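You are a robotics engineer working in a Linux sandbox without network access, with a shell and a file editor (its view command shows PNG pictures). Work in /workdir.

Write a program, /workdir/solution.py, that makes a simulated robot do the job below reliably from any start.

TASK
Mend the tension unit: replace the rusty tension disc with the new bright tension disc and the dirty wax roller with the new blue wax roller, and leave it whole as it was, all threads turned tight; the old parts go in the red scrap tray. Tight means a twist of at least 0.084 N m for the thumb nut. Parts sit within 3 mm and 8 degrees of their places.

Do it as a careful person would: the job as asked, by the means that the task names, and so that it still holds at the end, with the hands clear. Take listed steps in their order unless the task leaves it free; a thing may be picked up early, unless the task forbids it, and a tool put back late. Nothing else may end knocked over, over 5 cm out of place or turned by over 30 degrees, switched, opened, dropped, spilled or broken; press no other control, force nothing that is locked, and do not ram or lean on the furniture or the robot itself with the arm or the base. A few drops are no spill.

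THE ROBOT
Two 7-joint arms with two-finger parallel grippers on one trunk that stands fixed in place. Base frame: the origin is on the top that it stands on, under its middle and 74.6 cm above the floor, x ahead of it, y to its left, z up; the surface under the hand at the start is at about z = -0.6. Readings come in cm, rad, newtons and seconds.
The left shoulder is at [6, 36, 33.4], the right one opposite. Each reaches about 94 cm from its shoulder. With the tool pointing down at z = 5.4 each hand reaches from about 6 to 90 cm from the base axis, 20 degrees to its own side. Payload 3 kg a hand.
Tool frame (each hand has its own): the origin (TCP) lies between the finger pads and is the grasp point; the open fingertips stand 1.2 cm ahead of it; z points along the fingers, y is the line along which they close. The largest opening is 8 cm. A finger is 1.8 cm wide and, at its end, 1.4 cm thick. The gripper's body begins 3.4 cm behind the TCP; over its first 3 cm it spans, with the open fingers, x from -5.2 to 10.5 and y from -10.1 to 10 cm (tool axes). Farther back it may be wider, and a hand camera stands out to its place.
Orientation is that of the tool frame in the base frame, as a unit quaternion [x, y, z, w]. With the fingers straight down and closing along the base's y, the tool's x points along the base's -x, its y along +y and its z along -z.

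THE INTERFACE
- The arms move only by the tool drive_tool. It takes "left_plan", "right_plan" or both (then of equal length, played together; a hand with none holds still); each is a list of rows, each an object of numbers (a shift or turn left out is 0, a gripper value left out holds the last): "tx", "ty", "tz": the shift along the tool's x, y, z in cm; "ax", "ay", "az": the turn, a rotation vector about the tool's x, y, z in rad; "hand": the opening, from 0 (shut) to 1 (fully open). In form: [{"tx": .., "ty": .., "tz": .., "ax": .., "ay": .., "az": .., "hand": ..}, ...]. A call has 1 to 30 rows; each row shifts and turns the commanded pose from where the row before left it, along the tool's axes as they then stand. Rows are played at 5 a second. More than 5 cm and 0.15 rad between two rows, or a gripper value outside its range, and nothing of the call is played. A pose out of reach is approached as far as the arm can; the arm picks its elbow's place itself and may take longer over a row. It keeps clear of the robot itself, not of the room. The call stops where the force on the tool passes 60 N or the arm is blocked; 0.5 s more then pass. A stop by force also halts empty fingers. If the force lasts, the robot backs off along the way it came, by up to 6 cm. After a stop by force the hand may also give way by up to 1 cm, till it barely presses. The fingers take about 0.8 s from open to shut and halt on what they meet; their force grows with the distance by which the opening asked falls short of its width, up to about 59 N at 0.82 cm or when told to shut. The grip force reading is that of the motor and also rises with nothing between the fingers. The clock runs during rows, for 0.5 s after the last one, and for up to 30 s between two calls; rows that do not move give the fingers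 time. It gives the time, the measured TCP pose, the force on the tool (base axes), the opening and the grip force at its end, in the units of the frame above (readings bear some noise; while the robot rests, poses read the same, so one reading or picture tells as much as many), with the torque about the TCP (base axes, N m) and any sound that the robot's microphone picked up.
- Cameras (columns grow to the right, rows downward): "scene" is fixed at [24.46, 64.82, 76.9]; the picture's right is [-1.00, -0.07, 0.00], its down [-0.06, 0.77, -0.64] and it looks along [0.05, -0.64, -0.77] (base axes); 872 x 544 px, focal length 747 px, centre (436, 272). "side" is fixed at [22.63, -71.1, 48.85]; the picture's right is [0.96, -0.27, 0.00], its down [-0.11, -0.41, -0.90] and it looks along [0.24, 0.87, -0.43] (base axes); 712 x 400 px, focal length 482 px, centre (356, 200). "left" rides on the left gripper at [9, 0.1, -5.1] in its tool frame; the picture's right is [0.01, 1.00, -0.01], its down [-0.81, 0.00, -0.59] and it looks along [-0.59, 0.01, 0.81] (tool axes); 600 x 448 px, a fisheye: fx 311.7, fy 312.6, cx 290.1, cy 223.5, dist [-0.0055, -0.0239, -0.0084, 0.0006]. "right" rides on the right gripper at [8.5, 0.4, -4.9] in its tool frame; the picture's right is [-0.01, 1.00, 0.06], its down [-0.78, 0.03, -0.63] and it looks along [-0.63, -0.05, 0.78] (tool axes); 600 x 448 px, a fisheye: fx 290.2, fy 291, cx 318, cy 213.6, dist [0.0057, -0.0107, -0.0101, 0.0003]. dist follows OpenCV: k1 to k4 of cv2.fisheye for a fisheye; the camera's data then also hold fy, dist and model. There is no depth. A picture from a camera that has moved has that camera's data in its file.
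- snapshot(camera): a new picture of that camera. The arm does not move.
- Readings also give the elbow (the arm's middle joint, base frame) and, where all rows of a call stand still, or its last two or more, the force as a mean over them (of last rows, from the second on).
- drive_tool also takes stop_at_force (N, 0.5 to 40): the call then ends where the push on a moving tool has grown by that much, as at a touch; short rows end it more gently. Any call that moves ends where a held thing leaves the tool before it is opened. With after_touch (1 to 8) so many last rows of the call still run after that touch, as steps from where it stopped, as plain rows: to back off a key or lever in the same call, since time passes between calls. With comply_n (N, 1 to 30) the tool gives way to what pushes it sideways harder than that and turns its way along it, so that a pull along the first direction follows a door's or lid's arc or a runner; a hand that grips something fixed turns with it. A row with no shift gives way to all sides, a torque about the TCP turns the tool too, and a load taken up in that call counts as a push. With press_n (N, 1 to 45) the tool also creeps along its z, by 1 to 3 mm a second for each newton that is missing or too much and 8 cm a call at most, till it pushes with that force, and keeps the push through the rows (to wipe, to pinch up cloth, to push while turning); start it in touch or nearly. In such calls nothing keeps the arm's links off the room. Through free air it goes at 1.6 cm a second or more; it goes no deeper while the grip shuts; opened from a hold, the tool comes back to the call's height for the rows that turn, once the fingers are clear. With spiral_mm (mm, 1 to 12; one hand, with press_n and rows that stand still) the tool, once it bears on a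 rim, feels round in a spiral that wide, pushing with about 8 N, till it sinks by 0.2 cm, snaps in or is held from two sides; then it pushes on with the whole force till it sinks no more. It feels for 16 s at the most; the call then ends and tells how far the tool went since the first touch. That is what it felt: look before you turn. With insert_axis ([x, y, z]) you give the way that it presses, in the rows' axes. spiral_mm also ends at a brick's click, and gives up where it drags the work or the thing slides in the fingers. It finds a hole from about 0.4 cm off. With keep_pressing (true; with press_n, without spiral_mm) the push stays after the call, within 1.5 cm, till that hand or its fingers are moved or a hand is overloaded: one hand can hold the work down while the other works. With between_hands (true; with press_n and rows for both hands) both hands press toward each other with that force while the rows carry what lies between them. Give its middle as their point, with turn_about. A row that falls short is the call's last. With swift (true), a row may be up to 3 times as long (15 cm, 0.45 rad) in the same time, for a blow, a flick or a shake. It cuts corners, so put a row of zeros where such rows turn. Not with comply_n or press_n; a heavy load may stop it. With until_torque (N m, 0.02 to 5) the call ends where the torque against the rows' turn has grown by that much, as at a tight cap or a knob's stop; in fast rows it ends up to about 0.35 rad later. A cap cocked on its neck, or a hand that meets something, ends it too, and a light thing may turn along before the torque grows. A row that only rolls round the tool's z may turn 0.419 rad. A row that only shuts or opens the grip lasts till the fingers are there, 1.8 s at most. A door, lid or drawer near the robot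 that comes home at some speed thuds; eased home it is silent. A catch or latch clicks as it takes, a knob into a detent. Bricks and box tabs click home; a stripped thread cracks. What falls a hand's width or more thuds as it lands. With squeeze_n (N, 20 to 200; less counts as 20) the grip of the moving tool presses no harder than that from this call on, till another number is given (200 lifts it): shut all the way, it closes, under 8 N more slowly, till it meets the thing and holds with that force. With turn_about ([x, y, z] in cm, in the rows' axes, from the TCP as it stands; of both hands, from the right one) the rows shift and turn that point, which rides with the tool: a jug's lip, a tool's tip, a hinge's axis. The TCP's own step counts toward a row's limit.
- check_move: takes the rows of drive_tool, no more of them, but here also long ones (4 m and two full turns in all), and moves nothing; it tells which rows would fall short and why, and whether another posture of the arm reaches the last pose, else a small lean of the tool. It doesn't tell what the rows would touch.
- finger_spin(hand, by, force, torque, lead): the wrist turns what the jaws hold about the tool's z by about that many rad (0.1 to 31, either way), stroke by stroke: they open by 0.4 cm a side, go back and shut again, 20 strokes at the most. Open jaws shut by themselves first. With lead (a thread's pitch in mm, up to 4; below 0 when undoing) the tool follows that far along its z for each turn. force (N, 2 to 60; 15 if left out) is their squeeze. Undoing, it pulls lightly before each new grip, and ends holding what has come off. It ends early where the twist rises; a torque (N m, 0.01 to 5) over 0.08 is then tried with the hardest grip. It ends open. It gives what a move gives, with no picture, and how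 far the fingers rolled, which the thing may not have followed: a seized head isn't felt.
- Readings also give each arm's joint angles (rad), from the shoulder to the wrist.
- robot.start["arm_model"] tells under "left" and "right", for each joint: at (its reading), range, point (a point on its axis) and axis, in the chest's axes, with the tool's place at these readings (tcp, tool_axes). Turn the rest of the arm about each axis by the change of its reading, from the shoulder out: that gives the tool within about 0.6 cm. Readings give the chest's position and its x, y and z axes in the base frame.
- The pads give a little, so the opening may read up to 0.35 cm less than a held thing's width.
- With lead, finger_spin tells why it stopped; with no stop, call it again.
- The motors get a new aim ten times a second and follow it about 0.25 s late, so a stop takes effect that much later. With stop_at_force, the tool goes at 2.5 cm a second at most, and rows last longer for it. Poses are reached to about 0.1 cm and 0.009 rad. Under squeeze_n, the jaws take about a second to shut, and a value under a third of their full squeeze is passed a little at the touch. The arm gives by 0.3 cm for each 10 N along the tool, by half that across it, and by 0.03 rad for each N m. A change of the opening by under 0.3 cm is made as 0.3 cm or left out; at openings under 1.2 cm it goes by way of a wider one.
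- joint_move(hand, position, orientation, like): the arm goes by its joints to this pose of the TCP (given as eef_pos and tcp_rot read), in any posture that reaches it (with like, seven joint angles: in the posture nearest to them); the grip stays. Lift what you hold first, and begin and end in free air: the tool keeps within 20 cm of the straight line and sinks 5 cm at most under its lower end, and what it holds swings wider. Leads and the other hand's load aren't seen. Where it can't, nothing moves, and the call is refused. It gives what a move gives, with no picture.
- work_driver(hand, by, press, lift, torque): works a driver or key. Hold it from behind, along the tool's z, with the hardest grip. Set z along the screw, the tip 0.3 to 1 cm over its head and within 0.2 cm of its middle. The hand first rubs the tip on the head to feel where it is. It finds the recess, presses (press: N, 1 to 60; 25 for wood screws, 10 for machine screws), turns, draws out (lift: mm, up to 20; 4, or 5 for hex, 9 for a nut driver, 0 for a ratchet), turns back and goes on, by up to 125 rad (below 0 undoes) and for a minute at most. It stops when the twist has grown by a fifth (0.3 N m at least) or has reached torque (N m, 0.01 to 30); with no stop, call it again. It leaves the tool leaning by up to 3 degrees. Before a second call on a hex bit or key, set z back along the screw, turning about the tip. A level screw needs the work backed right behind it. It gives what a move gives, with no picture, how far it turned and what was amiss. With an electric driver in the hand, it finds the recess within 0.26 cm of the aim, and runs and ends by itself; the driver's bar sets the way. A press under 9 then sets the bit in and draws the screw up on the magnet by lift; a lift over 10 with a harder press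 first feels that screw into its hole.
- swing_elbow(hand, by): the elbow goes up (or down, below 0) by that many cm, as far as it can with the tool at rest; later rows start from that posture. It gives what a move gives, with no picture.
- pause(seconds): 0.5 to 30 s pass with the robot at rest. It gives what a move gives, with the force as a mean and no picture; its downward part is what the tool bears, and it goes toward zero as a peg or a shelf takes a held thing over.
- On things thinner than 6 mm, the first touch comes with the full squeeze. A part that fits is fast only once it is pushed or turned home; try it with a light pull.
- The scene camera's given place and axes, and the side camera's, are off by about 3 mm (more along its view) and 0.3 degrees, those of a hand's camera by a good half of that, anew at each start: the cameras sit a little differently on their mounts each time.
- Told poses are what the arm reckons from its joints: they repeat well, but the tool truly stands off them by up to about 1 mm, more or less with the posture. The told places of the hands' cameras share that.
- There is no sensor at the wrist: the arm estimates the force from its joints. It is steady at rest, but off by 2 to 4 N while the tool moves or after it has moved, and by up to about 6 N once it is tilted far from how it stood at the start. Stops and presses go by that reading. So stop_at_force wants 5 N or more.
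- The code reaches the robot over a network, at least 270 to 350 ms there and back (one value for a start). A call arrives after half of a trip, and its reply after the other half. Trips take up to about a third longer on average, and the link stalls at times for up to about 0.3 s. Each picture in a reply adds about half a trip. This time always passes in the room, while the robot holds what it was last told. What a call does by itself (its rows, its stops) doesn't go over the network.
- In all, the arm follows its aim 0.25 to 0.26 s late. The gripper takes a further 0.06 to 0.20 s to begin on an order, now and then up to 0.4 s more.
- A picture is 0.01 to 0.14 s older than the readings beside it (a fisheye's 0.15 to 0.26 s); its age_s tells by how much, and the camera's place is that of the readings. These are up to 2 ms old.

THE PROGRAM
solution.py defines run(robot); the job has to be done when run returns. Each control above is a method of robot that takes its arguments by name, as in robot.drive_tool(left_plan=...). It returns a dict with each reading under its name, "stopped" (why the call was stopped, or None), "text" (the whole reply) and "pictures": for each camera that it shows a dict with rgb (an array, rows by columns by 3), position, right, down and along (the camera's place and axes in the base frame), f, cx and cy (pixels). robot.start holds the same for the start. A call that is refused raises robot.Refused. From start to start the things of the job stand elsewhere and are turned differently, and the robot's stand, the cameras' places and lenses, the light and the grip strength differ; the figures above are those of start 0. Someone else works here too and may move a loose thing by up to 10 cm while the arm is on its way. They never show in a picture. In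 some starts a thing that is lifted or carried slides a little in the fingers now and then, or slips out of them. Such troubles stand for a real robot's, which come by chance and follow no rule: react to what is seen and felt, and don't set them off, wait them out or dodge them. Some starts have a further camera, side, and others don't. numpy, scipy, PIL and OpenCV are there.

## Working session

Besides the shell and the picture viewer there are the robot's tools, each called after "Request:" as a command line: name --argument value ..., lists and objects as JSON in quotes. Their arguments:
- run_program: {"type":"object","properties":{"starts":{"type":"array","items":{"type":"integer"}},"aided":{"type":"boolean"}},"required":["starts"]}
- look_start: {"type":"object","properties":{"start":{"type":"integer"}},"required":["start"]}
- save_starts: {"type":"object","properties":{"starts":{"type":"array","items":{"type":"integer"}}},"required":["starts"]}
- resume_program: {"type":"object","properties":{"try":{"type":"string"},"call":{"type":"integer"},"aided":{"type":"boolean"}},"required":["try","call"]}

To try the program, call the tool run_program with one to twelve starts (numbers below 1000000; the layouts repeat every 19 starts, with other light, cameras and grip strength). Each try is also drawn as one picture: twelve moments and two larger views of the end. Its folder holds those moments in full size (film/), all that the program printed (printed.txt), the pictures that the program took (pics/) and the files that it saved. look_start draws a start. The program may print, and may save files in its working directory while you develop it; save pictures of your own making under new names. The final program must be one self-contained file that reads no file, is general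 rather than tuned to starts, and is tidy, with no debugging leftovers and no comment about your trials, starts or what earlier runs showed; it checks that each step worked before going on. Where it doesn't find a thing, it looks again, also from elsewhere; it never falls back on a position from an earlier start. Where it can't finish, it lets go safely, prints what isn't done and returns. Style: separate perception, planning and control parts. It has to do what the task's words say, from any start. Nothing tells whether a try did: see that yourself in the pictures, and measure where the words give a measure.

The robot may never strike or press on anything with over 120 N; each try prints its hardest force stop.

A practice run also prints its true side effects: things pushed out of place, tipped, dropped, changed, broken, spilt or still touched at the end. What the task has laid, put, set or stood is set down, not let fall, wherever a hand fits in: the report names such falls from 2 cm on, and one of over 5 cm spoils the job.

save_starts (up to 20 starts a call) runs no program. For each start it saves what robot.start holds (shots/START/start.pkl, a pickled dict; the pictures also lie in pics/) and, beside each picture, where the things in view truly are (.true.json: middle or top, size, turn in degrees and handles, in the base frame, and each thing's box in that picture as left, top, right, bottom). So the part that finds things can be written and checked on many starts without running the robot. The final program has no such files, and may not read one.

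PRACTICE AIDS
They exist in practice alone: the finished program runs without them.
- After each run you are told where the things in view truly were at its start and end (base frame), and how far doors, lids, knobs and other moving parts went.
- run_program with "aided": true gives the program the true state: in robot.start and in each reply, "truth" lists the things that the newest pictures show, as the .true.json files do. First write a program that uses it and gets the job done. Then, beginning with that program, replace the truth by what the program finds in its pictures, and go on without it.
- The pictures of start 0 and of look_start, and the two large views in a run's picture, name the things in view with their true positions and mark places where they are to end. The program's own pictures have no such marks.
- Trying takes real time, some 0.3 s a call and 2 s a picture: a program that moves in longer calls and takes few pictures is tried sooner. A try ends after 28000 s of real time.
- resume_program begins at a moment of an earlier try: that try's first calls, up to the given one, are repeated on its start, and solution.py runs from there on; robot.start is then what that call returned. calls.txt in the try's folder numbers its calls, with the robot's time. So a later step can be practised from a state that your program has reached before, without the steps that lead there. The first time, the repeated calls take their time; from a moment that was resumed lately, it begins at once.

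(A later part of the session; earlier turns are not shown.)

```bash
cd /workdir && cat src/e_plan.py src/f_arm.py
```

```text
# ------------------------------------------------------------------------------------------
# Planning
# ------------------------------------------------------------------------------------------

FINGERTIP = 1.2       # from the TCP to the ends of the fingers
WRIST = 21.0          # from the TCP back to the wrist
FOREARM = ((-5, 0, -9), (-3.5, -3.5, -9), (-3.5, 3.5, -9), (0, -6, -8), (0, 6, -8), (9, -6, -5), (9, 4, -6),
           (9, 13, -4), (17, -6, 0), (17, 12, 1))    # its underside: inward, to the left and up from the wrist
LOOK_PITCH = -0.45    # at this pitch the camera looks nearly straight down
YAWS = np.arange(24) * np.pi / 12


@dataclass
class Stance:
    """A pose of a tool."""
    tcp: np.ndarray
    axes: np.ndarray

    @property
    def yaw(self):
        ahead = -swing(self.axes[:, 2], -UP) @ self.axes[:, 0]
        return float(np.arctan2(ahead[1], ahead[0]))

    def shifted(self, shift):
        return Stance(self.tcp + shift, self.axes)

    def raised(self, height):
        return self.shifted(UP * height)

    def at_least(self, z):
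        return self.raised(max(z - self.tcp[2], 0.0))

    def backed(self, distance):
        return self.shifted(-distance * self.axes[:, 2])

    def local(self, pose):
        return pose.moved(self.axes.T, -self.axes.T @ self.tcp)

    def world(self, pose):
        return pose.moved(self.axes, self.tcp)


@dataclass
class Limb:
    """The build of an arm, as far as planning needs it."""
    shoulder: np.ndarray
    roll_range: tuple
    camera: np.ndarray

    def polar(self, point):
        return gap(point, self.shoulder), float(np.arctan2(*(point - self.shoulder)[1::-1]))

    def roll(self, stance):
        """About where the last joint stands in a stance."""
        middle = np.mean(self.roll_range)
        return middle + wrapped(self.polar(stance.tcp)[1] - stance.yaw - middle)

    def strain(self, stance):
        """0 for an easy stance, rising toward the ends of the arm's range; infinite beyond them."""
        roll = self.roll(stance)
        spare = min(roll - self.roll_range[0], self.roll_range[1] - roll)
        wrist = stance.backed(WRIST).tcp
        stretch, to_neighbour = gap(wrist, self.shoulder), gap(wrist, self.shoulder * [1, -1, 1])
        if spare < 0.3 or not 27 < stretch < 76 or to_neighbour < 17:
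            return np.inf
        return (0.25 * abs(roll) + max(0.8 - spare, 0) + 0.1 * max(abs(stretch - 52) - 19, 0)
                + 1.5 * max(30.5 - stretch, 0) + 0.4 * max(20 - to_neighbour, 0))

    def hand_points(self, opening):
        """Points on the underside of the hand in the tool's frame, the fingertips first."""
        fingers = [(x, sign * (opening / 2 + out), z)
                   for out, z in ((0, FINGERTIP), (0.7, FINGERTIP), (1.4, FINGERTIP), (1.7, 0.3), (2.2, -0.6),
                                  (3.0, -1.6), (4.0, -2.6))
                   for x in (-0.9, 0, 0.9) for sign in (-1, 1)]
        body = [(x, y, z) for x, z in ((-3.3, -4.6), (-2.1, -3.4), (0, -3.4), (2.1, -3.4), (3.3, -4.6))
                for y in np.linspace(-10.2, 10.2, 15)]
        box = [(x, y, z) for x, z in ((-5.2, -4.2), (-4.0, -4.2), (-9.5, -11.0)) for y in (-2.2, -1.1, 0, 1.1, 2.2)]
        camera = [self.camera + (x, y, 0.4) for x in (-2, -0.7, 0.7, 2) for y in (-2.2, -0.7, 0.7, 2.2)]
        return np.array(fingers + body + box + camera)

    def clearance(self, stances, opening, blocks):
        """For each stance, about how far hand and forearm stay from the blocks."""
        tcps, axes = np.array([s.tcp for s in stances]), np.array([s.axes for s in stances])
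        hand = self.hand_points(opening)
        wrists = tcps - WRIST * axes[:, :, 2]
        inward = unit((self.shoulder - wrists) * [1, 1, 0])
        forearm = [wrists + back * inward + left * np.cross(inward, UP) + UP * up for back, left, up in FOREARM]
        points = np.concatenate([tcps[:, None] + hand @ axes.transpose(0, 2, 1), np.stack(forearm, 1)], 1)
        tips = np.append(hand[:, 2] == FINGERTIP, np.zeros(len(forearm)))    # these may rest on things
        return np.min([np.maximum(block.beside(points), (block.above(points) + 0.25 * tips) * (1 + 6 * tips)).min(1)
                       for block in blocks], 0)


def cruise_height(bench):
    """A height of the TCP at which a held part passes over the unit."""
    return bench.table - TABLE_LEVEL * bench.scale + 4.0


def path(limb, waypoints, first_roll, step=4.0, turn=0.13):
    """Close stances through waypoints. They sweep round the shoulder and keep the wrist in its range."""
    stances = []
    rolls = [first_roll] + [limb.roll(stance) for stance in waypoints[1:]]
    for k, (start, goal) in enumerate(zip(waypoints, waypoints[1:])):
        if abs(wrapped(goal.yaw - start.yaw)) < 0.2 and gap(start.tcp, goal.tcp) < 3:
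            rolls[k + 1] = rolls[k] + wrapped(rolls[k + 1] - rolls[k])
        ends = np.array([[*limb.polar(s.tcp), s.tcp[2], roll, *s.axes[:, 2]]
                         for s, roll in ((start, rolls[k]), (goal, rolls[k + 1]))])
        change = ends[1] - ends[0]
        length = np.linalg.norm([change[0], change[1] * ends[:, 0].max(), change[2]])
        angle = abs(change[1] - change[3]) + 1.2 * angle_between(start.axes[:, 2], goal.axes[:, 2])
        count = int(max(length / step, angle / turn)) + 1
        for share in np.arange(1, count + 1) / count:
            radius, bearing, z, roll, *pointing = ends[0] + share * change
            stances.append(Stance(at_height(limb.shoulder + radius * heading(bearing), z),
                                  swing(-UP, unit(np.array(pointing))) @ downward(bearing - roll)))
    return stances


def route(limb, bench, start, first_roll, goal):
    """Waypoints from a stance to the cruising height over a goal that keep off the tall things."""
    low = cruise_height(bench)
    up, over = start.at_least(low), goal.at_least(low)
    routes = [[up, over]]
    if bench.plate is not None:
        hub = [bench.plate.middle[0] + 2, (up.tcp[1] + over.tcp[1]) / 2, max(up.tcp[2], over.tcp[2])]
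        radius, bearing = limb.polar(np.array(hub))
        hub = at_height(limb.shoulder + max(radius, 32) * heading(bearing), hub[2])
        routes.append([up, Stance(hub, downward(bearing)), over])
    routes += [[up, up.at_least(z), over.at_least(z), over] for z in (low + 8, low + 16, low + 24)]
    margins = [limb.clearance(path(limb, waypoints, first_roll, 2.0), 8.0, bench.tall_blocks()).min()
               for waypoints in routes]
    return routes[int(np.argmax(np.minimum(margins, min(2.5, max(margins) - 0.2))))]


def ranked(limb, bench, options, opening, without=None, least=0.25):
    """The stances among (stance, cost) options that the arm can take and come to, the best first."""
    options = [(stance, cost + limb.strain(stance)) for stance, cost in options]
    options = [option for option in options if np.isfinite(option[1])]
    if not options:
        return []
    stances, costs = zip(*options)
    blocks = bench.blocks(without)
    room = np.minimum(limb.clearance(stances, opening, blocks),
                      limb.clearance([stance.backed(2.5) for stance in stances], opening, blocks))
    return [stances[k] for k in np.argsort(costs - 1.2 * np.minimum(room, 2.0)) if room[k] > least]


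def overlooks(limb, bench, point, z):
    """Stances at about the height z from which the camera looks straight down on a point."""
    options = []
    for yaw in YAWS:
        axes = downward(yaw, LOOK_PITCH)
        for rise in (0, 5, 10, 16):
            for ahead in (2, -3, 7):
                tcp = at_height(point - axes @ limb.camera - ahead * heading(yaw), z + rise)
                options.append((Stance(tcp, axes), 0.15 * rise + 0.1 * abs(ahead - 2)))
    return ranked(limb, bench, options, 8.0, least=1.5)


def side_looks(limb, bench, point, yaw, apart):
    """Stances from which the camera sees a point aslant, if it can be at an angle apart from a heading."""
    options = [(Stance(at_height(point - short * heading(yaw + turn), cruise_height(bench) + rise), downward(yaw + turn)),
                2 * abs(abs(wrapped(turn)) - apart) + 0.15 * rise + 0.1 * abs(short - 3))
               for turn in YAWS for rise in (0, 5, 10) for short in (3, 0, 7)]
    return ranked(limb, bench, options, 8.0, least=1.5)


def grasp_stance(part, pose, closing, lean=0.0):
    """The grasp across the part along a closing direction, with the fingers leaning off its axis."""
    top = pose.axis if pose.axis[2] > -0.3 else -pose.axis
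    closing = unit(closing - top * (closing @ top))
    pointing = turned(closing * lean) @ -top
    depth = (part.reach - part.height / 2) * pose.scale
    return Stance(pose.middle + pointing * (depth - FINGERTIP),
                  np.column_stack([np.cross(closing, pointing), closing, pointing]))


def grasps(limb, bench, part, pose, opening, least):
    """Ways to take a part that leave some least room round the hand, the best first."""
    leans, offsets = ([0.0], [0.0]) if bench.is_at_post(part, pose.middle) else (np.arange(-7, 8) * 0.22, (0, -0.4, 0.4))
    options = []
    for yaw in YAWS[np.abs(np.cos(YAWS) * pose.axis[0] + np.sin(YAWS) * pose.axis[1]) < 0.6]:
        for lean in leans:
            stance = grasp_stance(part, pose, heading(yaw), lean)
            options += [(stance.shifted(offset * stance.axes[:, 0]), 3 * abs(lean) + bool(lean) + 2 * bool(offset))
                        for offset in offsets if stance.axes[2, 2] < -0.65]
    return ranked(limb, bench, options, opening, part, least)


def tipped(part, held, stance):
    """The stance in which a held part is tipped a little over the edge of its foot."""
    edge = stance.tcp + stance.axes @ (held.middle + [0.0, part.radius, part.height / 2])
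    rotation = turned(0.25 * stance.axes[:, 0])
    return Stance(edge + rotation @ (stance.tcp - edge), rotation @ stance.axes)


def handover_stance(limb):
    """Where a hand holds a part out to the other hand, with its fingers level."""
    return Stance(np.array([33.0, 0.0, 32.0]), swing(-UP, np.array([0, -np.sign(limb.shoulder[1]), 0])) @ downward(0.0))


def takeover_stance(part, held, giving):
    """The grasp of a held part from its free end, across the fingers that hold it."""
    pose = giving.world(replace(held, axis=held.axis * np.sign(held.axis[2])))
    return grasp_stance(part, pose, np.cross(pose.axis, UP))


def carrying(held, axes, middle):
    """The stance nearest to some tool axes that stands a held part upright with its middle at a point."""
    axis = axes @ held.axis
    axes = swing(axis, UP if axis[2] >= 0 else -UP) @ axes
    return Stance(middle - axes @ held.middle, axes)


def squared(held, axes, target):
    """As carrying, to a target pose, with the square hole turned as the target's."""
    stance = carrying(held, axes, target.middle)
    if target.side is None:
        return stance
    side = stance.axes @ held.side
    turn = wrapped(np.arctan2(np.cross(side, target.side)[2], side @ target.side), np.pi / 2)
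    return carrying(held, turned(UP * turn) @ stance.axes, target.middle)


def is_handy(part, held):
    """Whether a part sits in the fingers so that it can be put on its post."""
    upright = abs(held.axis[2]) if part.two_sided else -held.axis[2]
    if part is NUT:
        return upright > np.cos(0.09) and abs(held.middle[0]) < 0.25
    return upright > np.cos(0.3) and abs(held.middle[0]) < 0.75


def is_upside_down(part, held):
    return not part.two_sided and held.axis[2] > 0.3


def seatings(limb, bench, part, held):
    """Stances that bring a held part to its seat, the best first."""
    seat = bench.seat(part)
    options = [(squared(held, downward(yaw), seat), 0.0) for yaw in (YAWS if seat.side is None else YAWS[::6])]
    return ranked(limb, bench, options, 2 * part.radius * bench.scale + 1.0, part, least=0.0)


def lowering(part, held, axes, spot):
    """The stance with some tool axes in which a held part, or else the fingers, touch the ground at a spot."""
    pose = held.moved(axes, 0.0)
    lowest = min(pose.middle[2] - part.half_height(pose), FINGERTIP * axes[2, 2] - 0.9 * abs(axes[2, 0]))
    return Stance(spot - at_height(pose.middle, lowest), axes)


def lowerings(limb, bench, part, held, spots):
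    """Stances that lay a held part on one of some (spot, cost), as level as the hand allows; the best first."""
    level = wrapped(np.arctan2(-held.axis[0], -held.axis[2]), 2 * np.pi if held.axis[2] < 0.3 else np.pi)
    pitches = {float(np.clip(level, -limit, limit)) for limit in (0.0, 0.25, 0.45, 0.6, 0.78)} | {-0.15, 0.15}
    options = [(lowering(part, held, downward(yaw, pitch), spot), cost + 12 * abs(pitch - level))
               for spot, cost in spots for yaw in YAWS for pitch in pitches]
    return ranked(limb, bench, options, 2 * part.radius * bench.scale + 1.0, part, least=0.0)


def free_spots(bench, part, limbs):
    """Roomy places on the table near the part's post that all the given arms reach, with their costs."""
    grid = level_grid(at_height(bench.post(part), bench.table), 26, 1.0).reshape(-1, 3)
    room = np.min([block.beside(grid) - (3 if block.top > bench.table + 12 else 0)
                   for block in bench.blocks(part) if block.top > bench.table + 0.1]
                  + [np.linalg.norm((grid - spot)[:, :2], axis=1) for spot in bench.shunned], 0)
    cost = 0.05 * np.linalg.norm(grid - bench.post(part), axis=1) - 0.5 * np.minimum(room, 7.0)
    for limb in limbs:
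        cost += 0.4 * np.maximum(np.abs(np.linalg.norm((grid - limb.shoulder)[:, :2], axis=1) - 50) - 16, 0)
    spots = []
    for k in np.argsort(cost):
        if room[k] > 3.5 and len(spots) < 5 and all(gap(grid[k], spot) > 4 for spot, _ in spots):
            spots.append((grid[k], cost[k]))
    return spots


def tray_spots(bench):
    """Places on the tray's floor that no other part takes up, with their costs."""
    spots = []
    for along in (-2.8, 2.8, -4.0, 4.0, -1.6, 1.6):
        for across in (0.0, -1.5, 1.5):
            spot = at_height(bench.tray.point(along, across), bench.table + TRAY_FLOOR)
            if all(gap(spot, pose.middle) > 5.0 for pose in bench.parts.values()):
                doubts = sum(gap(spot, other) < 2.5 for other in bench.shunned)
                spots.append((spot, abs(abs(along) - 2.8) + abs(across) + 3 * doubts))
    return spots


# ------------------------------------------------------------------------------------------
# Control
# ------------------------------------------------------------------------------------------

TOUCH = 6.0    # N; a push that has grown by this much counts as a touch
GIVE = 0.04    # how far the arm and the work give for each newton


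class Arm:
    """Moves one arm, works its fingers and takes its camera's pictures."""

    def __init__(self, robot, hand):
        self.robot, self.hand = robot, hand
        self.part = self.held = None    # what the fingers hold, and its pose in the tool's frame
        self.snapped = False            # whether the last sound of the cap was that of its going home
        self._read(robot.start)
        self.mount = Mount(robot.start["pictures"][hand], self.stance.tcp, self.stance.axes)
        model = robot.start["arm_model"][hand]
        shoulder = robot.start["chest position"] + np.array(model["point"][1]) @ robot.start["chest axes"]
        self.sense = np.sign(np.dot(model["axis"][6], model["tool_axes"][2]))    # the arms mirror each other
        self.limb = Limb(shoulder, tuple(sorted(self.sense * np.array(model["range"][6]))), self.mount.place)
        self.easy_joints = self.joints

    def _read(self, reply):
        self.stance = Stance(np.array(reply[self.hand + "_eef_pos"], float),
                             Rotation.from_quat(reply[self.hand + "_tcp_rot"]).as_matrix())
        self.opening = reply[self.hand + "_gripper_width"]
        self.joints = [float(angle) for angle in reply[self.hand + "_joint angles"]]
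        sounds = str(reply.get("heard"))
        if "snap" in sounds or "pop" in sounds:
            self.snapped = sounds.rfind("snap") > sounds.rfind("pop")
        return reply

    @property
    def roll(self):
        reading = self.sense * self.joints[6]
        return reading + wrapped(self.limb.roll(self.stance) - reading)

    def _rows(self, stances):
        rows = []
        for start, goal in zip([self.stance] + stances, stances):
            step = [*start.axes.T @ (goal.tcp - start.tcp), *Rotation.from_matrix(start.axes.T @ goal.axes).as_rotvec()]
            rows.append(dict(zip(("tx", "ty", "tz", "ax", "ay", "az"), map(float, step))))
        return rows

    def drive(self, rows, **options):
        """Plays rows; gives why they were stopped, or None."""
        for first in range(0, len(rows), 30):
            plan = {self.hand + "_plan": rows[first:first + 30]}
            stopped = self._read(self.robot.drive_tool(**plan, **options))["stopped"]
            if stopped:
                self._read(self.robot.pause(seconds=0.5))
            if self.part and (self.opening < 2 * self.part.radius - 1.2 or "left the tool" in str(stopped)):
                part, self.part = self.part, None
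                raise Slipped(part, self.stance.world(self.held))
            if stopped:
                return stopped
        return None

    def reaches(self, waypoints):
        """Whether the robot finds all of a way through waypoints in reach."""
        rows = self._rows(path(self.limb, [self.stance] + waypoints, self.roll, 14.0, 0.8))
        try:
            return "fall short" not in self.robot.check_move(**{self.hand + "_plan": rows})["text"]
        except self.robot.Refused:
            return False

    def move(self, *waypoints, step=4.0, opening=None):
        """Goes through waypoints in free air."""
        rows = self._rows(path(self.limb, [self.stance, *waypoints], self.roll, min(step, 2.5) if self.part else step))
        if opening is not None:
            rows[-1]["hand"] = opening / 8
        stopped = self.drive(rows + [{}])
        goal = waypoints[-1]
        if stopped or np.linalg.norm(self.stance.tcp - goal.tcp) > 1.2 or np.abs(self.stance.axes - goal.axes).max() > 0.1:
            raise Blocked(f"the {self.hand} hand did not get where it was sent")

    def creep(self, goal, step=0.5, force=TOUCH):
        """Goes toward a goal till it touches something; gives how far it stayed short."""
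        rows = self._rows(path(self.limb, [self.stance, goal], self.roll, step, 0.05))
        stopped = self.drive(rows, stop_at_force=force)
        short = float(np.linalg.norm(goal.tcp - self.stance.tcp))
        if short > 0.3 and not stopped:
            self._ease(self.stance.tcp - goal.tcp)
        return short

    def _ease(self, shift):
        """Takes a push off by moving the arm's aim back."""
        self.drive(self._rows([self.stance.shifted(shift * share) for share in (0.25, 0.5, 0.75, 1.0)]))

    def press(self, force, **options):
        """Pushes straight down with a force, and takes the push off again."""
        axis = [float(v) for v in self.stance.axes.T @ -UP]
        if not self.drive([{}] * 5, press_n=force, insert_axis=axis, **options):
            self._ease(UP * GIVE * force)

    def wiggle(self):
        """Moves and tips the held part a little to all four sides."""
        start, signs = self.stance, [1] * 3 + [-1] * 6 + [1] * 3
        steps = (("tx", 0.17), ("ty", 0.17), ("ax", 0.055), ("ay", 0.055))
        self.drive([{key: step * sign} for key, step in steps for sign in signs], turn_about=self.held.middle.tolist())
        self.move(start, step=0.2)

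    def unwind(self, goal):
        """Goes to a goal by the joints, into an easy posture."""
        self._read(self.robot.joint_move(hand=self.hand, position=goal.tcp.tolist(), like=self.easy_joints,
                                         orientation=Rotation.from_matrix(goal.axes).as_quat().tolist()))

    def open_to(self, opening):
        self.part = None
        self.drive([{"hand": min(opening / 8, 1.0)}, {}])

    def shut(self, squeeze):
        self.drive([{"hand": 0.0}, {}, {}], squeeze_n=squeeze)

    def grip(self, part, held, squeeze):
        """Closes on a part that is expected at a pose in the tool's frame."""
        opening = self.opening
        self.shut(squeeze)
        if abs(self.opening + 0.1 - 2 * part.radius * held.scale) > 0.45:
            self.open_to(max(opening, self.opening + 0.6))
            raise Mishap(f"the fingers did not close on the {part.name}")
        self.part, self.held = part, replace(held, middle=held.middle * [1, 0, 1])

    def spin(self, **options):
        """Turns what is between the fingers, stroke by stroke; gives why that ended."""
        return self._read(self.robot.finger_spin(hand=self.hand, **options))["stopped"] or ""

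    def look(self):
        picture = self.robot.snapshot(camera=self.hand)["pictures"][self.hand]
        view = View(picture, self.mount, self.opening, self.part is not None)
        self.stance = Stance(view.tcp, view.axes)
        return view
```

```bash
cd /workdir && sed -n 1,330p src/g_job.py
```

```text
# ------------------------------------------------------------------------------------------
# The job
# ------------------------------------------------------------------------------------------

SURVEY_HEIGHT, CLEAR_HEIGHT = 28.0, 36.0
SURVEY_LINES = {"left": (48.0, 22.0), "right": (-18.0, 8.0)}
REST = {"left": (36.0, 58.0, CLEAR_HEIGHT), "right": (36.0, -45.0, CLEAR_HEIGHT)}
THREAD_LEAD = 1.2        # mm a turn
TIGHTENING_TWIST = 0.35  # N m; it has to overcome the drag of the last part turn as well
SQUEEZE = {NUT: 40, CAP: 70}


class Crew:
    """Gets both arms about. The right one works at the unit; the left helps where the right doesn't reach."""

    def __init__(self, robot):
        self.arms = self.worker, self.helper = [Arm(robot, hand) for hand in HANDS]
        self.bench = Bench({arm.hand: arm.limb.shoulder for arm in self.arms})

    def other(self, arm):
        return self.helper if arm is self.worker else self.worker

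    def arms_for(self, point):
        """Both arms, the one better placed for a point first."""
        return self.arms if gap(point, self.worker.limb.shoulder) < 73 else self.arms[::-1]

    def route(self, arm, goal):
        return route(arm.limb, self.bench, arm.stance, arm.roll, goal)

    def fly(self, arm, waypoints, opening=None):
        """Moves an arm high over the table; where it gets stuck on the way, frees it upward."""
        try:
            arm.move(*waypoints, opening=opening)
        except Blocked:
            if arm.stance.tcp[2] > cruise_height(self.bench) - 1:
                radius, bearing = arm.limb.polar(arm.stance.tcp)
                above = at_height(arm.limb.shoulder + np.clip(radius, 36, 65) * heading(bearing), CLEAR_HEIGHT)
                arm.unwind(Stance(above, downward(bearing)))
            raise

    def rest(self, arm):
        goal = Stance(np.array(REST[arm.hand]), downward(0.0))
        if np.linalg.norm(arm.stance.tcp - goal.tcp) > 2:
            self.fly(arm, self.route(arm, goal) if self.bench.plate else [arm.stance.at_least(CLEAR_HEIGHT), goal])

    def travel(self, arm, goal, opening=None):
        """Takes an arm to the cruising height over a goal, with the other arm out of its way."""
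        self.rest(self.other(arm))
        self.fly(arm, self.route(arm, goal), None if arm.part else opening)

    def rise(self, arm):
        arm.move(arm.stance.backed(1.5), arm.stance.backed(1.5).at_least(cruise_height(self.bench)), step=2.0)

    def first_in_reach(self, arm, stances):
        for stance in stances[:3] + stances[3:60:3]:
            self.rest(self.other(arm))
            if arm.reaches(self.route(arm, stance) + [stance]):
                return stance
        return None

    def look_from(self, arms, stances_of):
        """A view by the first of some arms that reaches one of its stances, or None."""
        for arm in arms:
            stance = self.first_in_reach(arm, stances_of(arm))
            if stance is not None:
                self.travel(arm, stance, 8.0)
                return arm.look()
        return None

    def overlook(self, point, rise=0.0):
        z = cruise_height(self.bench) + rise
        return self.look_from(self.arms_for(point), lambda arm: overlooks(arm.limb, self.bench, point, z))

    def side_look(self, point, turn=0.0):
        return self.look_from(self.arms_for(point),
                              lambda arm: side_looks(arm.limb, self.bench, point, arm.stance.yaw, turn))

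    def survey(self, offset):
        """Views of the whole table from high up, by both hands."""
        views = []
        for arm in (self.helper, self.worker):
            self.rest(arm)
            for y in SURVEY_LINES[arm.hand]:
                tcp = np.array([38.0, y, SURVEY_HEIGHT]) + offset * np.array([1.0, 0.5, 1.0])
                self.travel(arm, Stance(tcp, downward(0.0, LOOK_PITCH)), 8.0)
                views.append(arm.look())
        return views


class Finder(Crew):
    """Finds things, and keeps the bench up to date with them."""

    def map_bench(self):
        bench = self.bench
        for offset in (0.0, 4.0, 8.0):
            views = self.survey(offset)
            plate, tray = find_plate(views, bench), find_tray(views, bench)
            if plate and tray:
                break
        else:
            raise Failed("the unit or the scrap tray is not to be seen")
        bench.plate, bench.tray = plate, tray
        bench.board, bench.leaflet = find_furniture(views, bench)
        for part in (NEW_DISC, NEW_ROLLER):
            for place in likely_places(part, views, bench)[:1]:
                bench.parts[part] = Pose(place)

    def views_round(self, point, looks):
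        """Close views of a point by the working hand; each look is a turn, a step ahead and a height."""
        views = []
        for turn, ahead, height in looks:
            yaw = self.worker.limb.polar(point)[1] + turn
            self.travel(self.worker, Stance(point + ahead * heading(yaw) + UP * height, downward(yaw)), 8.0)
            views.append(self.worker.look())
        return views

    def height_by_touch(self, top):
        """How much higher than seen a top is felt to be."""
        arm = self.worker
        arm.shut(20)
        arm.move(Stance(top + UP * (FINGERTIP + 1.0), arm.stance.axes))
        if not arm.creep(arm.stance.raised(-2.0), 0.1):
            raise Mishap("the nut is not where it was seen")
        error = float(np.clip(arm.stance.tcp[2] - FINGERTIP - top[2], -0.5, 0.5))
        arm.move(arm.stance.raised(1.5))
        return error

    def measure_unit(self):
        """Finds both posts exactly, and on the way how the working hand's camera truly sits."""
        bench, mount = self.bench, self.worker.mount
        for rise in (3.0, 8.0):
            view = self.overlook(bench.plate.middle, rise)
            nut, cap = (view and top_part(part, view, bench) for part in (NUT, CAP))
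            if nut and cap:
                break
        else:
            raise Failed("the nut or the cap is not to be seen on the unit")
        cap_views = self.views_round(cap.middle, ((-0.6, 4, 8), (-0.6, 0, 5.5), (0.6, 0, 5.5)))
        nut_views = self.views_round(nut.middle, ((1.6, 0, 4), (-1.3, 0, 4), (0, 4, 8), (0, 0, 4)))
        stud, miss = calibrate_on_stud(nut_views, nut)
        cap = fit(CAP, cap, cap_views, 0.4, size=0.03)
        nut = fit(NUT, Pose(stud - UP * NUT.height / 2, scale=gap(stud, cap.middle) / POST_SPACING), nut_views, 0.1)
        if miss > 3 or min(nut.score, cap.score) < LIKELY or abs(cap.scale - nut.scale) > 0.04:
            raise Mishap("the views of the unit don't agree")
        error = self.height_by_touch(nut.middle + UP * NUT.half_height(nut))
        mount.shift = mount.shift - UP * error
        bench.set_posts(stud + UP * error, cap.middle)
        bench.fitted = {NUT, WEIGHT, OLD_DISC, CAP, OLD_ROLLER}
        bench.parts.update({part: bench.seat(part) for part in bench.fitted})

    def see_tray(self):
        """Finds the tray anew, as it may have been moved."""
        for rise, offset in ((8.0, None), (18.0, None), (None, 0.0), (None, 8.0)):
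            views = [self.overlook(self.bench.tray.middle, rise)] if rise else self.survey(offset)
            tray = all(views) and find_tray(views, self.bench)
            if tray:
                self.bench.tray = tray
                return
        raise Failed("the scrap tray is not to be found")

    def inspect(self, part, place):
        """Looks closely for a loose part near a place; gives its pose and the views of it, or None."""
        bench, above = self.bench, self.overlook(place)
        points = sightings(part, above, bench, place, 16) if above else []
        poses = [pose_at(part, [above], bench, point) for _, point in points]
        poses = [pose for pose in poses if not bench.has_double(part, pose.middle)]
        pose = max(poses, key=lambda pose: pose.evidence, default=None)
        if pose is None or pose.evidence < 0.7 * part.proof:
            return None
        if gap(pose.middle, place) > 3:
            above = self.overlook(pose.middle) or above
        views = [view for view in (above, self.side_look(pose.middle)) if view]
        for seen, proof in ((pose_at(part, views, bench, pose.middle), part.proof), (pose, 2 * part.proof)):
            if seen.evidence > proof and seen.score > LIKELY:
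                return at_rest(part, seen, bench), views
        return None

    def inspect_post(self, part, least=SEATED):
        """Looks for a part on its post; gives its pose if that has some least score, or None."""
        looks = [self.side_look(self.bench.post(part), turn) for turn in (0.0, 1.3)]
        views = [view for view in looks if view]
        pose = pose_on_post(part, views, self.bench) if views else None
        return at_rest(part, pose, self.bench) if pose and pose.score > least else None

    def places_to_try(self, part):
        if part in self.bench.parts:
            last = self.bench.parts.pop(part).middle
            yield from (last, last)
        for offset in (0.0, 8.0):
            places = likely_places(part, self.survey(offset), self.bench)
            yield from [place for place in places if not self.bench.has_double(part, place)][:3]
            yield self.bench.post(part)

    def locate(self, part):
        """Finds a part wherever it is; gives its pose and the views of it."""
        for place in self.places_to_try(part):
            pose, views = self.inspect(part, place) or (None, [])
            if pose is None and self.bench.is_at_post(part, place):
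                pose = self.inspect_post(part, SURE if part is NEW_DISC else SEATED)    # the bed disc is bright too
            if pose is not None:
                self.bench.parts[part] = pose
                return pose, views
        raise Failed(f"the {part.name} is not to be found")

    def check_seat(self, part):
        """Makes sure that a part sits in its place on the unit."""
        pose, seat = self.inspect_post(part), self.bench.seat(part)
        if pose is None or abs(pose.middle[2] - seat.middle[2]) > 0.3 or pose.tilt > 0.12:
            raise Mishap(f"the {part.name} does not sit in its place")
        self.bench.fitted.add(part)
        self.bench.parts[part] = seat


class Handler(Finder):
    """Takes parts, holds them and puts them down."""

    def pick(self, part):
        """Takes a part from wherever it is; gives the arm that holds it."""
        for arm in self.arms:
            if arm.part is part:
                return arm
        pose, views = (self.bench.seat(part), []) if part in self.bench.fitted else self.locate(part)
        cover = self.bench.cover(part)
        if cover:
            self.lay_aside(self.pick(cover))
            raise Mishap(f"the {part.name} lay under the {cover.name}")
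        for slack, least in ((1.4, 0.25), (0.7, 0.2), (0.7, -0.8)):
            opening = 2 * part.radius * pose.scale + slack
            for arm in self.arms_for(pose.middle):
                grasp = self.first_in_reach(arm, grasps(arm.limb, self.bench, part, pose, opening, least))
                if grasp is not None:
                    self.take(arm, part, self.reach_for(arm, part, pose, views, grasp, opening))
                    return arm
        raise Mishap(f"no hand gets at the {part.name}")

    def reach_for(self, arm, part, pose, views, grasp, opening):
        """Brings the open fingers round a part, with a last look on the way; gives the part's pose."""
        near = grasp.backed(2.8)
        self.travel(arm, near, opening)
        if arm.creep(near, force=10) > 0.5:
            raise Mishap(f"something is in the way to the {part.name}")
        if views:
            view = arm.look()
            seen = refit(part, pose, [view], 0.25)
            if seen.score < LIKELY:
                raise Mishap(f"the {part.name} is no longer where it was")
            seen = at_rest(part, refit(part, seen, [view] + [v for v in views if v.mount is arm.mount]), self.bench)
            grasp, pose = grasp.shifted(seen.middle - pose.middle), seen
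        if arm.creep(grasp.backed(0.6), 0.3) > 0.45 or arm.creep(grasp, 0.12) > 0.45:
            raise Mishap(f"the fingers don't get round the {part.name}")
        return pose

    def take(self, arm, part, pose):
        """Grips the part between the open fingers and brings it up to the cruising height."""
        bench, at_post = self.bench, self.bench.is_at_post(part, pose.middle)
        on_disc = part in bench.fitted and part in (WEIGHT, OLD_DISC)
        bench.fitted.discard(part)
        held = arm.stance.local(pose)
        if at_post and part is NUT:
            self.unscrew(arm)
        if at_post:
            bench.parts.pop(part)
        arm.grip(part, held, SQUEEZE.get(part, 30))
        bench.parts.pop(part, None)
        if on_disc:
            self.loosen(arm)
        if at_post:
            self.draw_off(arm)
        else:
            if bench.parts_at(pose.middle):
                arm.creep(tipped(part, held, arm.stance), force=15)
            self.rise(arm)

    def unscrew(self, arm):
        for _ in range(6):
            if "come off" in arm.spin(by=-25, force=25, lead=-THREAD_LEAD):
                return
        raise Mishap("the thumb nut does not come off")

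    def loosen(self, arm):
        """Lifts the held part a little way up the stud, and wiggles it as long as a disc clings to it."""
        arm.move(arm.stance.raised(1.6), step=0.4)
        for _ in range(6):
            if not is_followed(arm.part, arm.look(), self.bench):
                return
            arm.wiggle()

    def draw_off(self, arm):
        """Draws the held part straight up along its post."""
        arm.move(arm.stance.at_least(self.bench.post(arm.part)[2] + 2.8), step=0.4)
        arm.move(arm.stance.at_least(cruise_height(self.bench)))

    def see_hold(self, arm):
        """Looks how the part sits in the fingers now; gives the view, and whether the part was made out."""
        view = arm.look()
        pose = pose_in_hand(arm.part, arm.stance.world(arm.held), view)
        if pose.score > LIKELY:
            arm.held = arm.stance.local(pose)
        return view, pose.score > LIKELY

    def let_go(self, arm):
        """Opens the fingers a little and draws the hand back; a part that clings to them is put down again."""
        part, down, opening = arm.part, arm.stance, arm.opening + 1.1
        self.bench.parts[part] = replace(down.world(arm.held), score=SURE)
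        for _ in range(8):
            arm.open_to(opening)
            arm.move(down.backed(2.5), step=1.5)
            if pose_on_finger(part, arm.held, arm.look()).score < SURE:
                break
            arm.creep(down, 0.2)
            arm.shut(20)
        else:
            arm.open_to(opening)
        self.rise(arm)

    def set_down(self, arm, spots, ground):
        """Lays the held part on one of some spots, if a look shows the bare ground's colour there."""
        part = arm.part
        self.see_hold(arm)
        stance = self.first_in_reach(arm, lowerings(arm.limb, self.bench, part, arm.held, spots))
        if stance is None:
            raise Mishap(f"there is no room to put the {part.name} down")
        spot = stance.world(arm.held).middle
        spot = at_height(spot, self.bench.ground(spot))
        self.travel(arm, stance)
        view, _ = self.see_hold(arm)
        if not is_bare(view, spot, part.radius + 0.3, ground):
            self.bench.shunned.append(spot)
            raise Mishap(f"the spot for the {part.name} is taken")
        stance = lowering(part, arm.held, stance.axes, spot)
```

```bash
cd /workdir && sed -n 330,540p src/g_job.py; cat dev/t_cand.py; cat dev/build.sh; cat dev/hook.py
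```

```text
        stance = lowering(part, arm.held, stance.axes, spot)
        arm.move(stance.raised(3.5))
        if arm.creep(stance.raised(0.7), 0.25) > 0.3:
            self.bench.shunned.append(spot)
            raise Mishap(f"the {part.name} met something on the way down")
        arm.creep(stance.raised(-1.0), 0.12)
        self.let_go(arm)

    def lay_aside(self, arm):
        self.set_down(arm, free_spots(self.bench, arm.part, [arm.limb, self.worker.limb]), GREY)

    def hand_over(self, giver):
        """Passes the held part to the other hand, which takes it by its other end."""
        taker, part = self.other(giver), giver.part
        self.travel(giver, handover_stance(giver.limb))
        self.see_hold(giver)
        pose = giver.stance.world(giver.held)
        grasp = takeover_stance(part, giver.held, giver.stance)
        if not taker.reaches([grasp.backed(6.0)]):
            self.lay_aside(giver)
            raise Mishap(f"the other hand does not get at the {part.name}")
        taker.move(grasp.backed(6.0), opening=giver.opening + 2.0)
        taker.move(grasp.backed(2.8))
        seen = refit(part, pose, [taker.look()], 0.25)
        if seen.score > LIKELY:
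            grasp, pose = grasp.shifted(seen.middle - pose.middle), seen
        try:
            taker.creep(grasp, 0.3, force=10)
            taker.grip(part, taker.stance.local(pose), SQUEEZE.get(part, 30))
            giver.open_to(giver.opening + 2.0)
        finally:
            taker.move(taker.stance.backed(10.0))

    def fetch(self, part, any_way_up=False):
        """Gets a part into the working hand."""
        for _ in range(5):
            arm = self.pick(part)
            if is_upside_down(part, arm.held) and not any_way_up:
                self.hand_over(arm)
            elif arm is self.helper:
                self.lay_aside(arm)
            else:
                return
        raise Mishap(f"the {part.name} does not come to lie the right way up")

    def line_up(self, arm, stance):
        """Brings the held part just over its post; gives the stance that seats it, or None if it is held badly."""
        part, entry = arm.part, self.bench.entry(arm.part)
        for _ in range(3):
            arm.move(stance.raised(entry + 1.2), step=1.0)
            if not (self.see_hold(arm)[1] and is_handy(part, arm.held)):
                return None
            stance = squared(arm.held, stance.axes, self.bench.seat(part))
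            if gap(stance.tcp, arm.stance.tcp) < 0.25:
                break
        arm.move(stance.raised(entry + 0.5), step=0.3)
        return stance

    def thread_on(self, part):
        """Fetches a part and lowers it on its post as far as it goes; gives the height of the TCP that seats it."""
        arm, entry = self.worker, self.bench.entry(part)
        self.fetch(part)
        handy = self.see_hold(arm)[1] and is_handy(part, arm.held)
        stance = self.first_in_reach(arm, seatings(arm.limb, self.bench, part, arm.held)) if handy else None
        if stance:
            self.travel(arm, stance)
        entered = entry - (0.28 if part is NUT else 0.5)
        for spiral in (2, 3, 5):
            stance = stance and self.line_up(arm, stance)
            if not stance:
                break
            arm.creep(stance.raised(entered - 0.2), 0.15)
            if part is NUT or arm.stance.tcp[2] > stance.tcp[2] + entered:
                arm.press(8, spiral_mm=spiral)
            if arm.stance.tcp[2] < stance.tcp[2] + entered:
                arm.creep(stance.raised(-0.4), 0.25)
                return stance.tcp[2]
        self.draw_off(arm)
        self.lay_aside(arm)
        raise Mishap(f"the {part.name} did not go on its post as it was held")


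class Job(Handler):
    """The steps of the repair."""

    def remove(self, part):
        self.lay_aside(self.pick(part))

    def scrap(self, part):
        self.fetch(part, any_way_up=True)
        self.see_tray()
        self.set_down(self.worker, tray_spots(self.bench), RED)

    def check_scrap(self, part):
        """Makes sure that an old part still lies in the tray."""
        self.see_tray()
        if self.bench.tray.beside(self.locate(part)[0].middle) > -1.5:
            self.scrap(part)
            raise Mishap(f"the {part.name} did not lie in the tray")

    def install(self, part):
        arm = self.worker
        if self.thread_on(part) < arm.stance.tcp[2] - 0.35:
            arm.press(8, spiral_mm=2)
        self.let_go(arm)
        self.check_seat(part)

    def install_cap(self):
        arm = self.worker
        home = self.thread_on(CAP)
        for force in (14, 26, 40):
            if not arm.snapped:
                arm.creep(Stance(at_height(arm.stance.tcp, home - 0.4 - GIVE * force), arm.stance.axes), 0.15, force)
        if not arm.snapped:
            arm.press(45)
        self.let_go(arm)
        if not arm.snapped:
            raise Mishap("the retaining cap did not snap home")
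        self.check_seat(CAP)

    def start_thread(self, arm):
        """Turns the held nut till a light pull shows that its thread has caught."""
        for turn in (0.15, 0.25, 0.25):
            stance = arm.stance
            arm.drive([{"az": turn}] * 6, press_n=5)
            if arm.creep(arm.stance.raised(0.8), 0.08, 11) > 0.5:
                return
            arm.move(stance.raised(0.3), step=0.2)
        self.draw_off(arm)
        raise Mishap("the thread of the thumb nut did not catch")

    def install_nut(self):
        arm = self.worker
        home = self.thread_on(NUT)
        self.start_thread(arm)
        self.bench.parts[NUT], arm.part = self.bench.seat(NUT), None
        tight = any("twist" in arm.spin(by=25, force=20, lead=THREAD_LEAD, torque=TIGHTENING_TWIST)
                    for _ in range(6) if arm.stance.tcp[2] > home - 0.5)
        tight = tight and "twist" in arm.spin(by=3, force=40, lead=THREAD_LEAD, torque=TIGHTENING_TWIST)
        arm.open_to(2 * NUT.radius + 1.2)
        self.rise(arm)
        if not tight:
            raise Mishap("the thumb nut did not get tight")
        self.check_seat(NUT)

    def attempt(self, step, *arguments, tries=10):
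        """Does a step, and does it again from where things then are if something goes wrong."""
        for _ in range(tries):
            try:
                return step(*arguments)
            except (Mishap, self.worker.robot.Refused) as mishap:
                print(f"Trying again: {mishap}.")
                reason = mishap
                if isinstance(mishap, Slipped):
                    self.bench.parts[mishap.part] = mishap.pose
        raise Failed(reason)

    def clear_hand(self, arm):
        """Puts down what a hand still holds, and takes the hand away from the work."""
        if arm.part:
            try:
                self.lay_aside(arm)
            except Mishap:
                if arm.part:
                    arm.creep(arm.stance.raised(self.bench.table - arm.stance.tcp[2]), 0.25)
                    self.let_go(arm)
        self.rest(arm)

    def run(self):
        steps = [("find the unit and the tray", self.map_bench),
                 ("measure the unit", self.measure_unit),
                 ("take the thumb nut off", self.remove, NUT),
                 ("take the weight off", self.remove, WEIGHT),
                 ("scrap the rusty disc", self.scrap, OLD_DISC),
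                 ("fit the new disc", self.install, NEW_DISC),
                 ("put the weight back", self.install, WEIGHT),
                 ("screw the thumb nut tight", self.install_nut),
                 ("take the cap off", self.remove, CAP),
                 ("scrap the dirty roller", self.scrap, OLD_ROLLER),
                 ("fit the new roller", self.install, NEW_ROLLER),
                 ("press the cap back on", self.install_cap),
                 ("check that the rusty disc is in the tray", self.check_scrap, OLD_DISC),
                 ("check that the dirty roller is in the tray", self.check_scrap, OLD_ROLLER)]
        try:
            while steps:
                self.attempt(*steps[0][1:])
                steps.pop(0)
            print("The tension unit is mended.")
        except Failed as failure:
            print(f"Stopped, as {failure}. Not done: {'; '.join(step[0] for step in steps)}.")
        finally:
            for arm in self.arms:
                try:
                    self.attempt(self.clear_hand, arm, tries=3)
                except Failed as failure:
                    print(f"The {arm.hand} hand is not clear, as {failure}.")


def run(robot):
    Job(robot).run()
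"""collect candidate fits for loose parts; usage: t_cand.py out runs..."""
import sys,re; sys.path.insert(0,'/workdir/dev')
from data import *
L=lib(); out=[]
arr=lambda s:np.array(s.replace(',',' ').split(),float)
def pairs(run):
    b,limbs,V=state(L,run); ns=[r['n'] for r in V.rec]; seen=[];cnt={}
    for l in open('/workdir/runs/%s/log.txt'%run):
        if '> inspect ' in l: seen=[]
        m=re.search(r'^ *(\d+).*= pose_at (.*) P\(\[(.*?)\] ax.* TRUE \[(.*?)\] t(\d+) \S+ @(\d+)',l)
        if not m: continue
        if m[1] not in seen: seen.append(m[1])
        if len(seen)==2 and m[1]==m[6] and L.gap(arr(m[3]),arr(m[4]))<1:
            key=(m[2],m[4]); cnt[key]=cnt.get(key,0)+1
            if cnt[key]>2: continue
            n=int(m[1]); part=[p for p in vars(L).values() if isinstance(p,L.Part) and p.name==m[2]][0]
            yield b,part,n,[V[ns[ns.index(n)-1]],V[n]],arr(m[4]),int(m[5])
if __name__=='__main__':
  for run in sum([sorted(glob.glob('/workdir/runs/%s*'%p)) for p in sys.argv[2:]],[]):
    run=run.split('/')[-1]
    for b,part,n,views,c,t in pairs(run):
        if part.two_sided and t in (0,180): continue
        pt=L.sightings(part,views[0],b,c,5); pt=min([p for _,p in pt] or [c],key=lambda p:L.gap(p,c))
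        frame=L.swing(L.UP,L.unit(views[0].eye-pt)); C=[]
        for flat in (True,False):
            P=[L.fit(part,L.Pose(pt,a,scale=b.scale),views,(0.3,0.3,0.7),0.08 if flat else 0.2,frame=frame) for a in L.trial_axes(part,flat)]
            P=sorted(P,key=lambda p:-p.evidence)[:3]+sorted(P,key=lambda p:-p.score)[:3*(not flat)]
            for p in P:
                p=L.refit(part,p,views); tt=np.degrees(p.tilt)
                ok=np.linalg.norm(p.middle-c)<0.8 and min(abs(tt-t),abs(180-tt-t) if part.two_sided else 99)<13
                C.append((p.score,p.evidence,p.middle[2]-part.half_height(p)-b.table,tt,flat,ok))
        out.append((run,n,part.name,t,C))
  pickle.dump(out,open(sys.argv[1],'wb'))
cd /workdir
if [ "$1" = final ]; then cat src/*.py > solution.py; else cat src/*.py dev/hook.py $1 > solution.py; fi
python -c "import solution" && wc -l solution.py


# ===== development logging (not part of the final program) =====
import pickle as _pk, traceback as _tb, functools as _ft
np.set_printoptions(precision=2, suppress=True, linewidth=250)
_LOG=[]; _T={}; _S=dict(n=0,t=0.0,depth=0); _REC=[]
_print=print
def _log(*a): _LOG.append('%3d %5.0f %s%s'%(_S['n'],_S['t'],' '*_S['depth'],' '.join(map(str,a))))
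def print(*a):
    _log('PRINT',*a)
    if not str(a[0]).startswith('Trying'): _print('[%d]'%_S['n'],str(a[0])[:110])
def _f(x):
    if isinstance(x,Part): return x.name
    if isinstance(x,Pose): return 'P(%s ax%s q%.2f e%.0f)'%(x.middle,x.axis,x.score,x.evidence)
    if isinstance(x,Stance): return 'S(%s yaw%.2f z%s)'%(x.tcp,x.yaw,x.axes[:2,2])
    if isinstance(x,Arm): return x.hand
    if isinstance(x,View): return 'V%d'%x.n
    if isinstance(x,(Crew,Bench,Colour)): return ''
    if isinstance(x,(list,tuple)): return '('+','.join(_f(y) for y in x[:3])+')'
    if isinstance(x,float): return '%.2f'%x
    return str(x)
class _Spy:
    def __init__(s,r): s.r=r; s.start=r.start; s.Refused=r.Refused; s.note(r.start)
    def note(s,rep):
        for t in rep.get('truth') or []:
            if isinstance(t,dict): _T[t['name']]=dict(t,n=_S['n'])
    def __getattr__(s,name):
        def call(**kw):
            _S['n']+=1
            rep=getattr(s.r,name)(**kw); s.note(rep); _S['t']=rep.get('time_s',_S['t'])
            h=_S['h']=kw.get('hand') or ('left' if 'left_plan' in kw else 'right' if 'right_plan' in kw else _S.get('h','right'))
            if name=='check_move':
                if 'fall short' in rep['text']: _log('. check',rep['text'][:170].replace('\n',' '))
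            elif name not in('snapshot','pause') or rep.get('heard'):
                _log('.',name,h[0],{k:(len(v) if 'plan' in k else v) for k,v in kw.items() if k not in('hand','insert_axis')},rep[h+'_eef_pos'],'F',rep[h+'_wrist_force'],'Tz',rep[h+'_ft_torque'][2],'w',rep[h+'_gripper_width'],'q7',rep[h+'_joint angles'][6] if not globals().get('_JOINTS') else np.round(rep[h+'_joint angles'],1),(rep['stopped'] or '').replace('the force on the tool changed by as much as was asked','touch').split(';')[0].replace('stopped in ','').replace(' (right hand)','').replace(' (left hand)',''),{k:v for k,v in rep.items() if not k.startswith(('left','right','chest','text','truth','pictures','stop','time'))} or '')
            return rep
        return call
def _truth(part):
    t=_T.get(part.name); return 'TRUE %s t%s y%s @%d'%(t['centre'],t['tilt'],t['yaw'],t['n']) if t else ''
def _wrap(owner,name,enter=True):
    fn=getattr(owner,name) if not isinstance(owner,dict) else owner[name]
    @_ft.wraps(fn)
    def w(*a,**k):
        part=next((x for x in a if isinstance(x,Part)),None) or next((x.part for x in a if isinstance(x,Arm)),None)
        if enter: _log('>',name,*[_f(x) for x in a if isinstance(x,(Part,Arm,Stance,np.ndarray))])
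        _S['depth']+=enter
        try: r=fn(*a,**k)
        finally: _S['depth']-=enter
        if name=='pose_in_hand':
            st=Stance(a[2].tcp,a[2].axes); t=_T.get(part.name)
            _log('= in_hand',part.name,'was',st.local(a[1]).middle,'now',_f(st.local(r)),'TRUE %s t%s'%(st.local(Pose(np.array(t['centre']))).middle,t['tilt']) if t and t['n']==_S['n'] else '')
        elif r is not None: _log('=',name,part.name if part and not enter else '',_f(r),_truth(part) if part else '')
        return r
    if isinstance(owner,dict): owner[name]=w
    else: setattr(owner,name,w)
for _c in (Finder,Handler,Job):
    for _n in [n for n,v in vars(_c).items() if callable(v) and not n.startswith('_') and n not in('run','attempt','places_to_try','see_hold','fetch','locate','draw_off','let_go','pick','views_round','set_down')]: _wrap(_c,_n)
for _n in ('pose_in_hand','pose_at','calibrate_on_stud','top_part','likely_places','pose_on_post','pose_on_finger','is_followed'):
    if _n in globals(): _wrap(globals(),_n,False)
_look=Arm.look
def _look2(s):
    v=_look(s); v.n=_S['n']; m=s.mount
    _REC.append(dict(n=v.n,hand=s.hand,opening=v.opening,loaded=v.loaded,part=s.part and s.part.name,truth={k:t for k,t in _T.items() if t['n']==v.n})); return v
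Arm.look=_look2
def run(robot):
    job=None
    try:
        job=Job(_Spy(robot)); (globals().get('_experiment') or Job.run)(job)
    except Exception:
        _log(_tb.format_exc()); _print(_tb.format_exc()[-700:])
    finally:
        open('log.txt','w').write('\n'.join(_LOG)+'\n')
        if job:
            b=job.bench; d=lambda o:None if o is None else vars(o)
            _pk.dump(dict(rec=_REC,parts={k.name:vars(v) for k,v in b.parts.items()},mounts={a.hand:vars(a.mount) for a in job.arms},limbs={a.hand:vars(a.limb) for a in job.arms},bench={k:(d(v) if isinstance(v,Block) else v) for k,v in vars(b).items() if k not in('parts','fitted')}),open('state.pkl','wb'))
```

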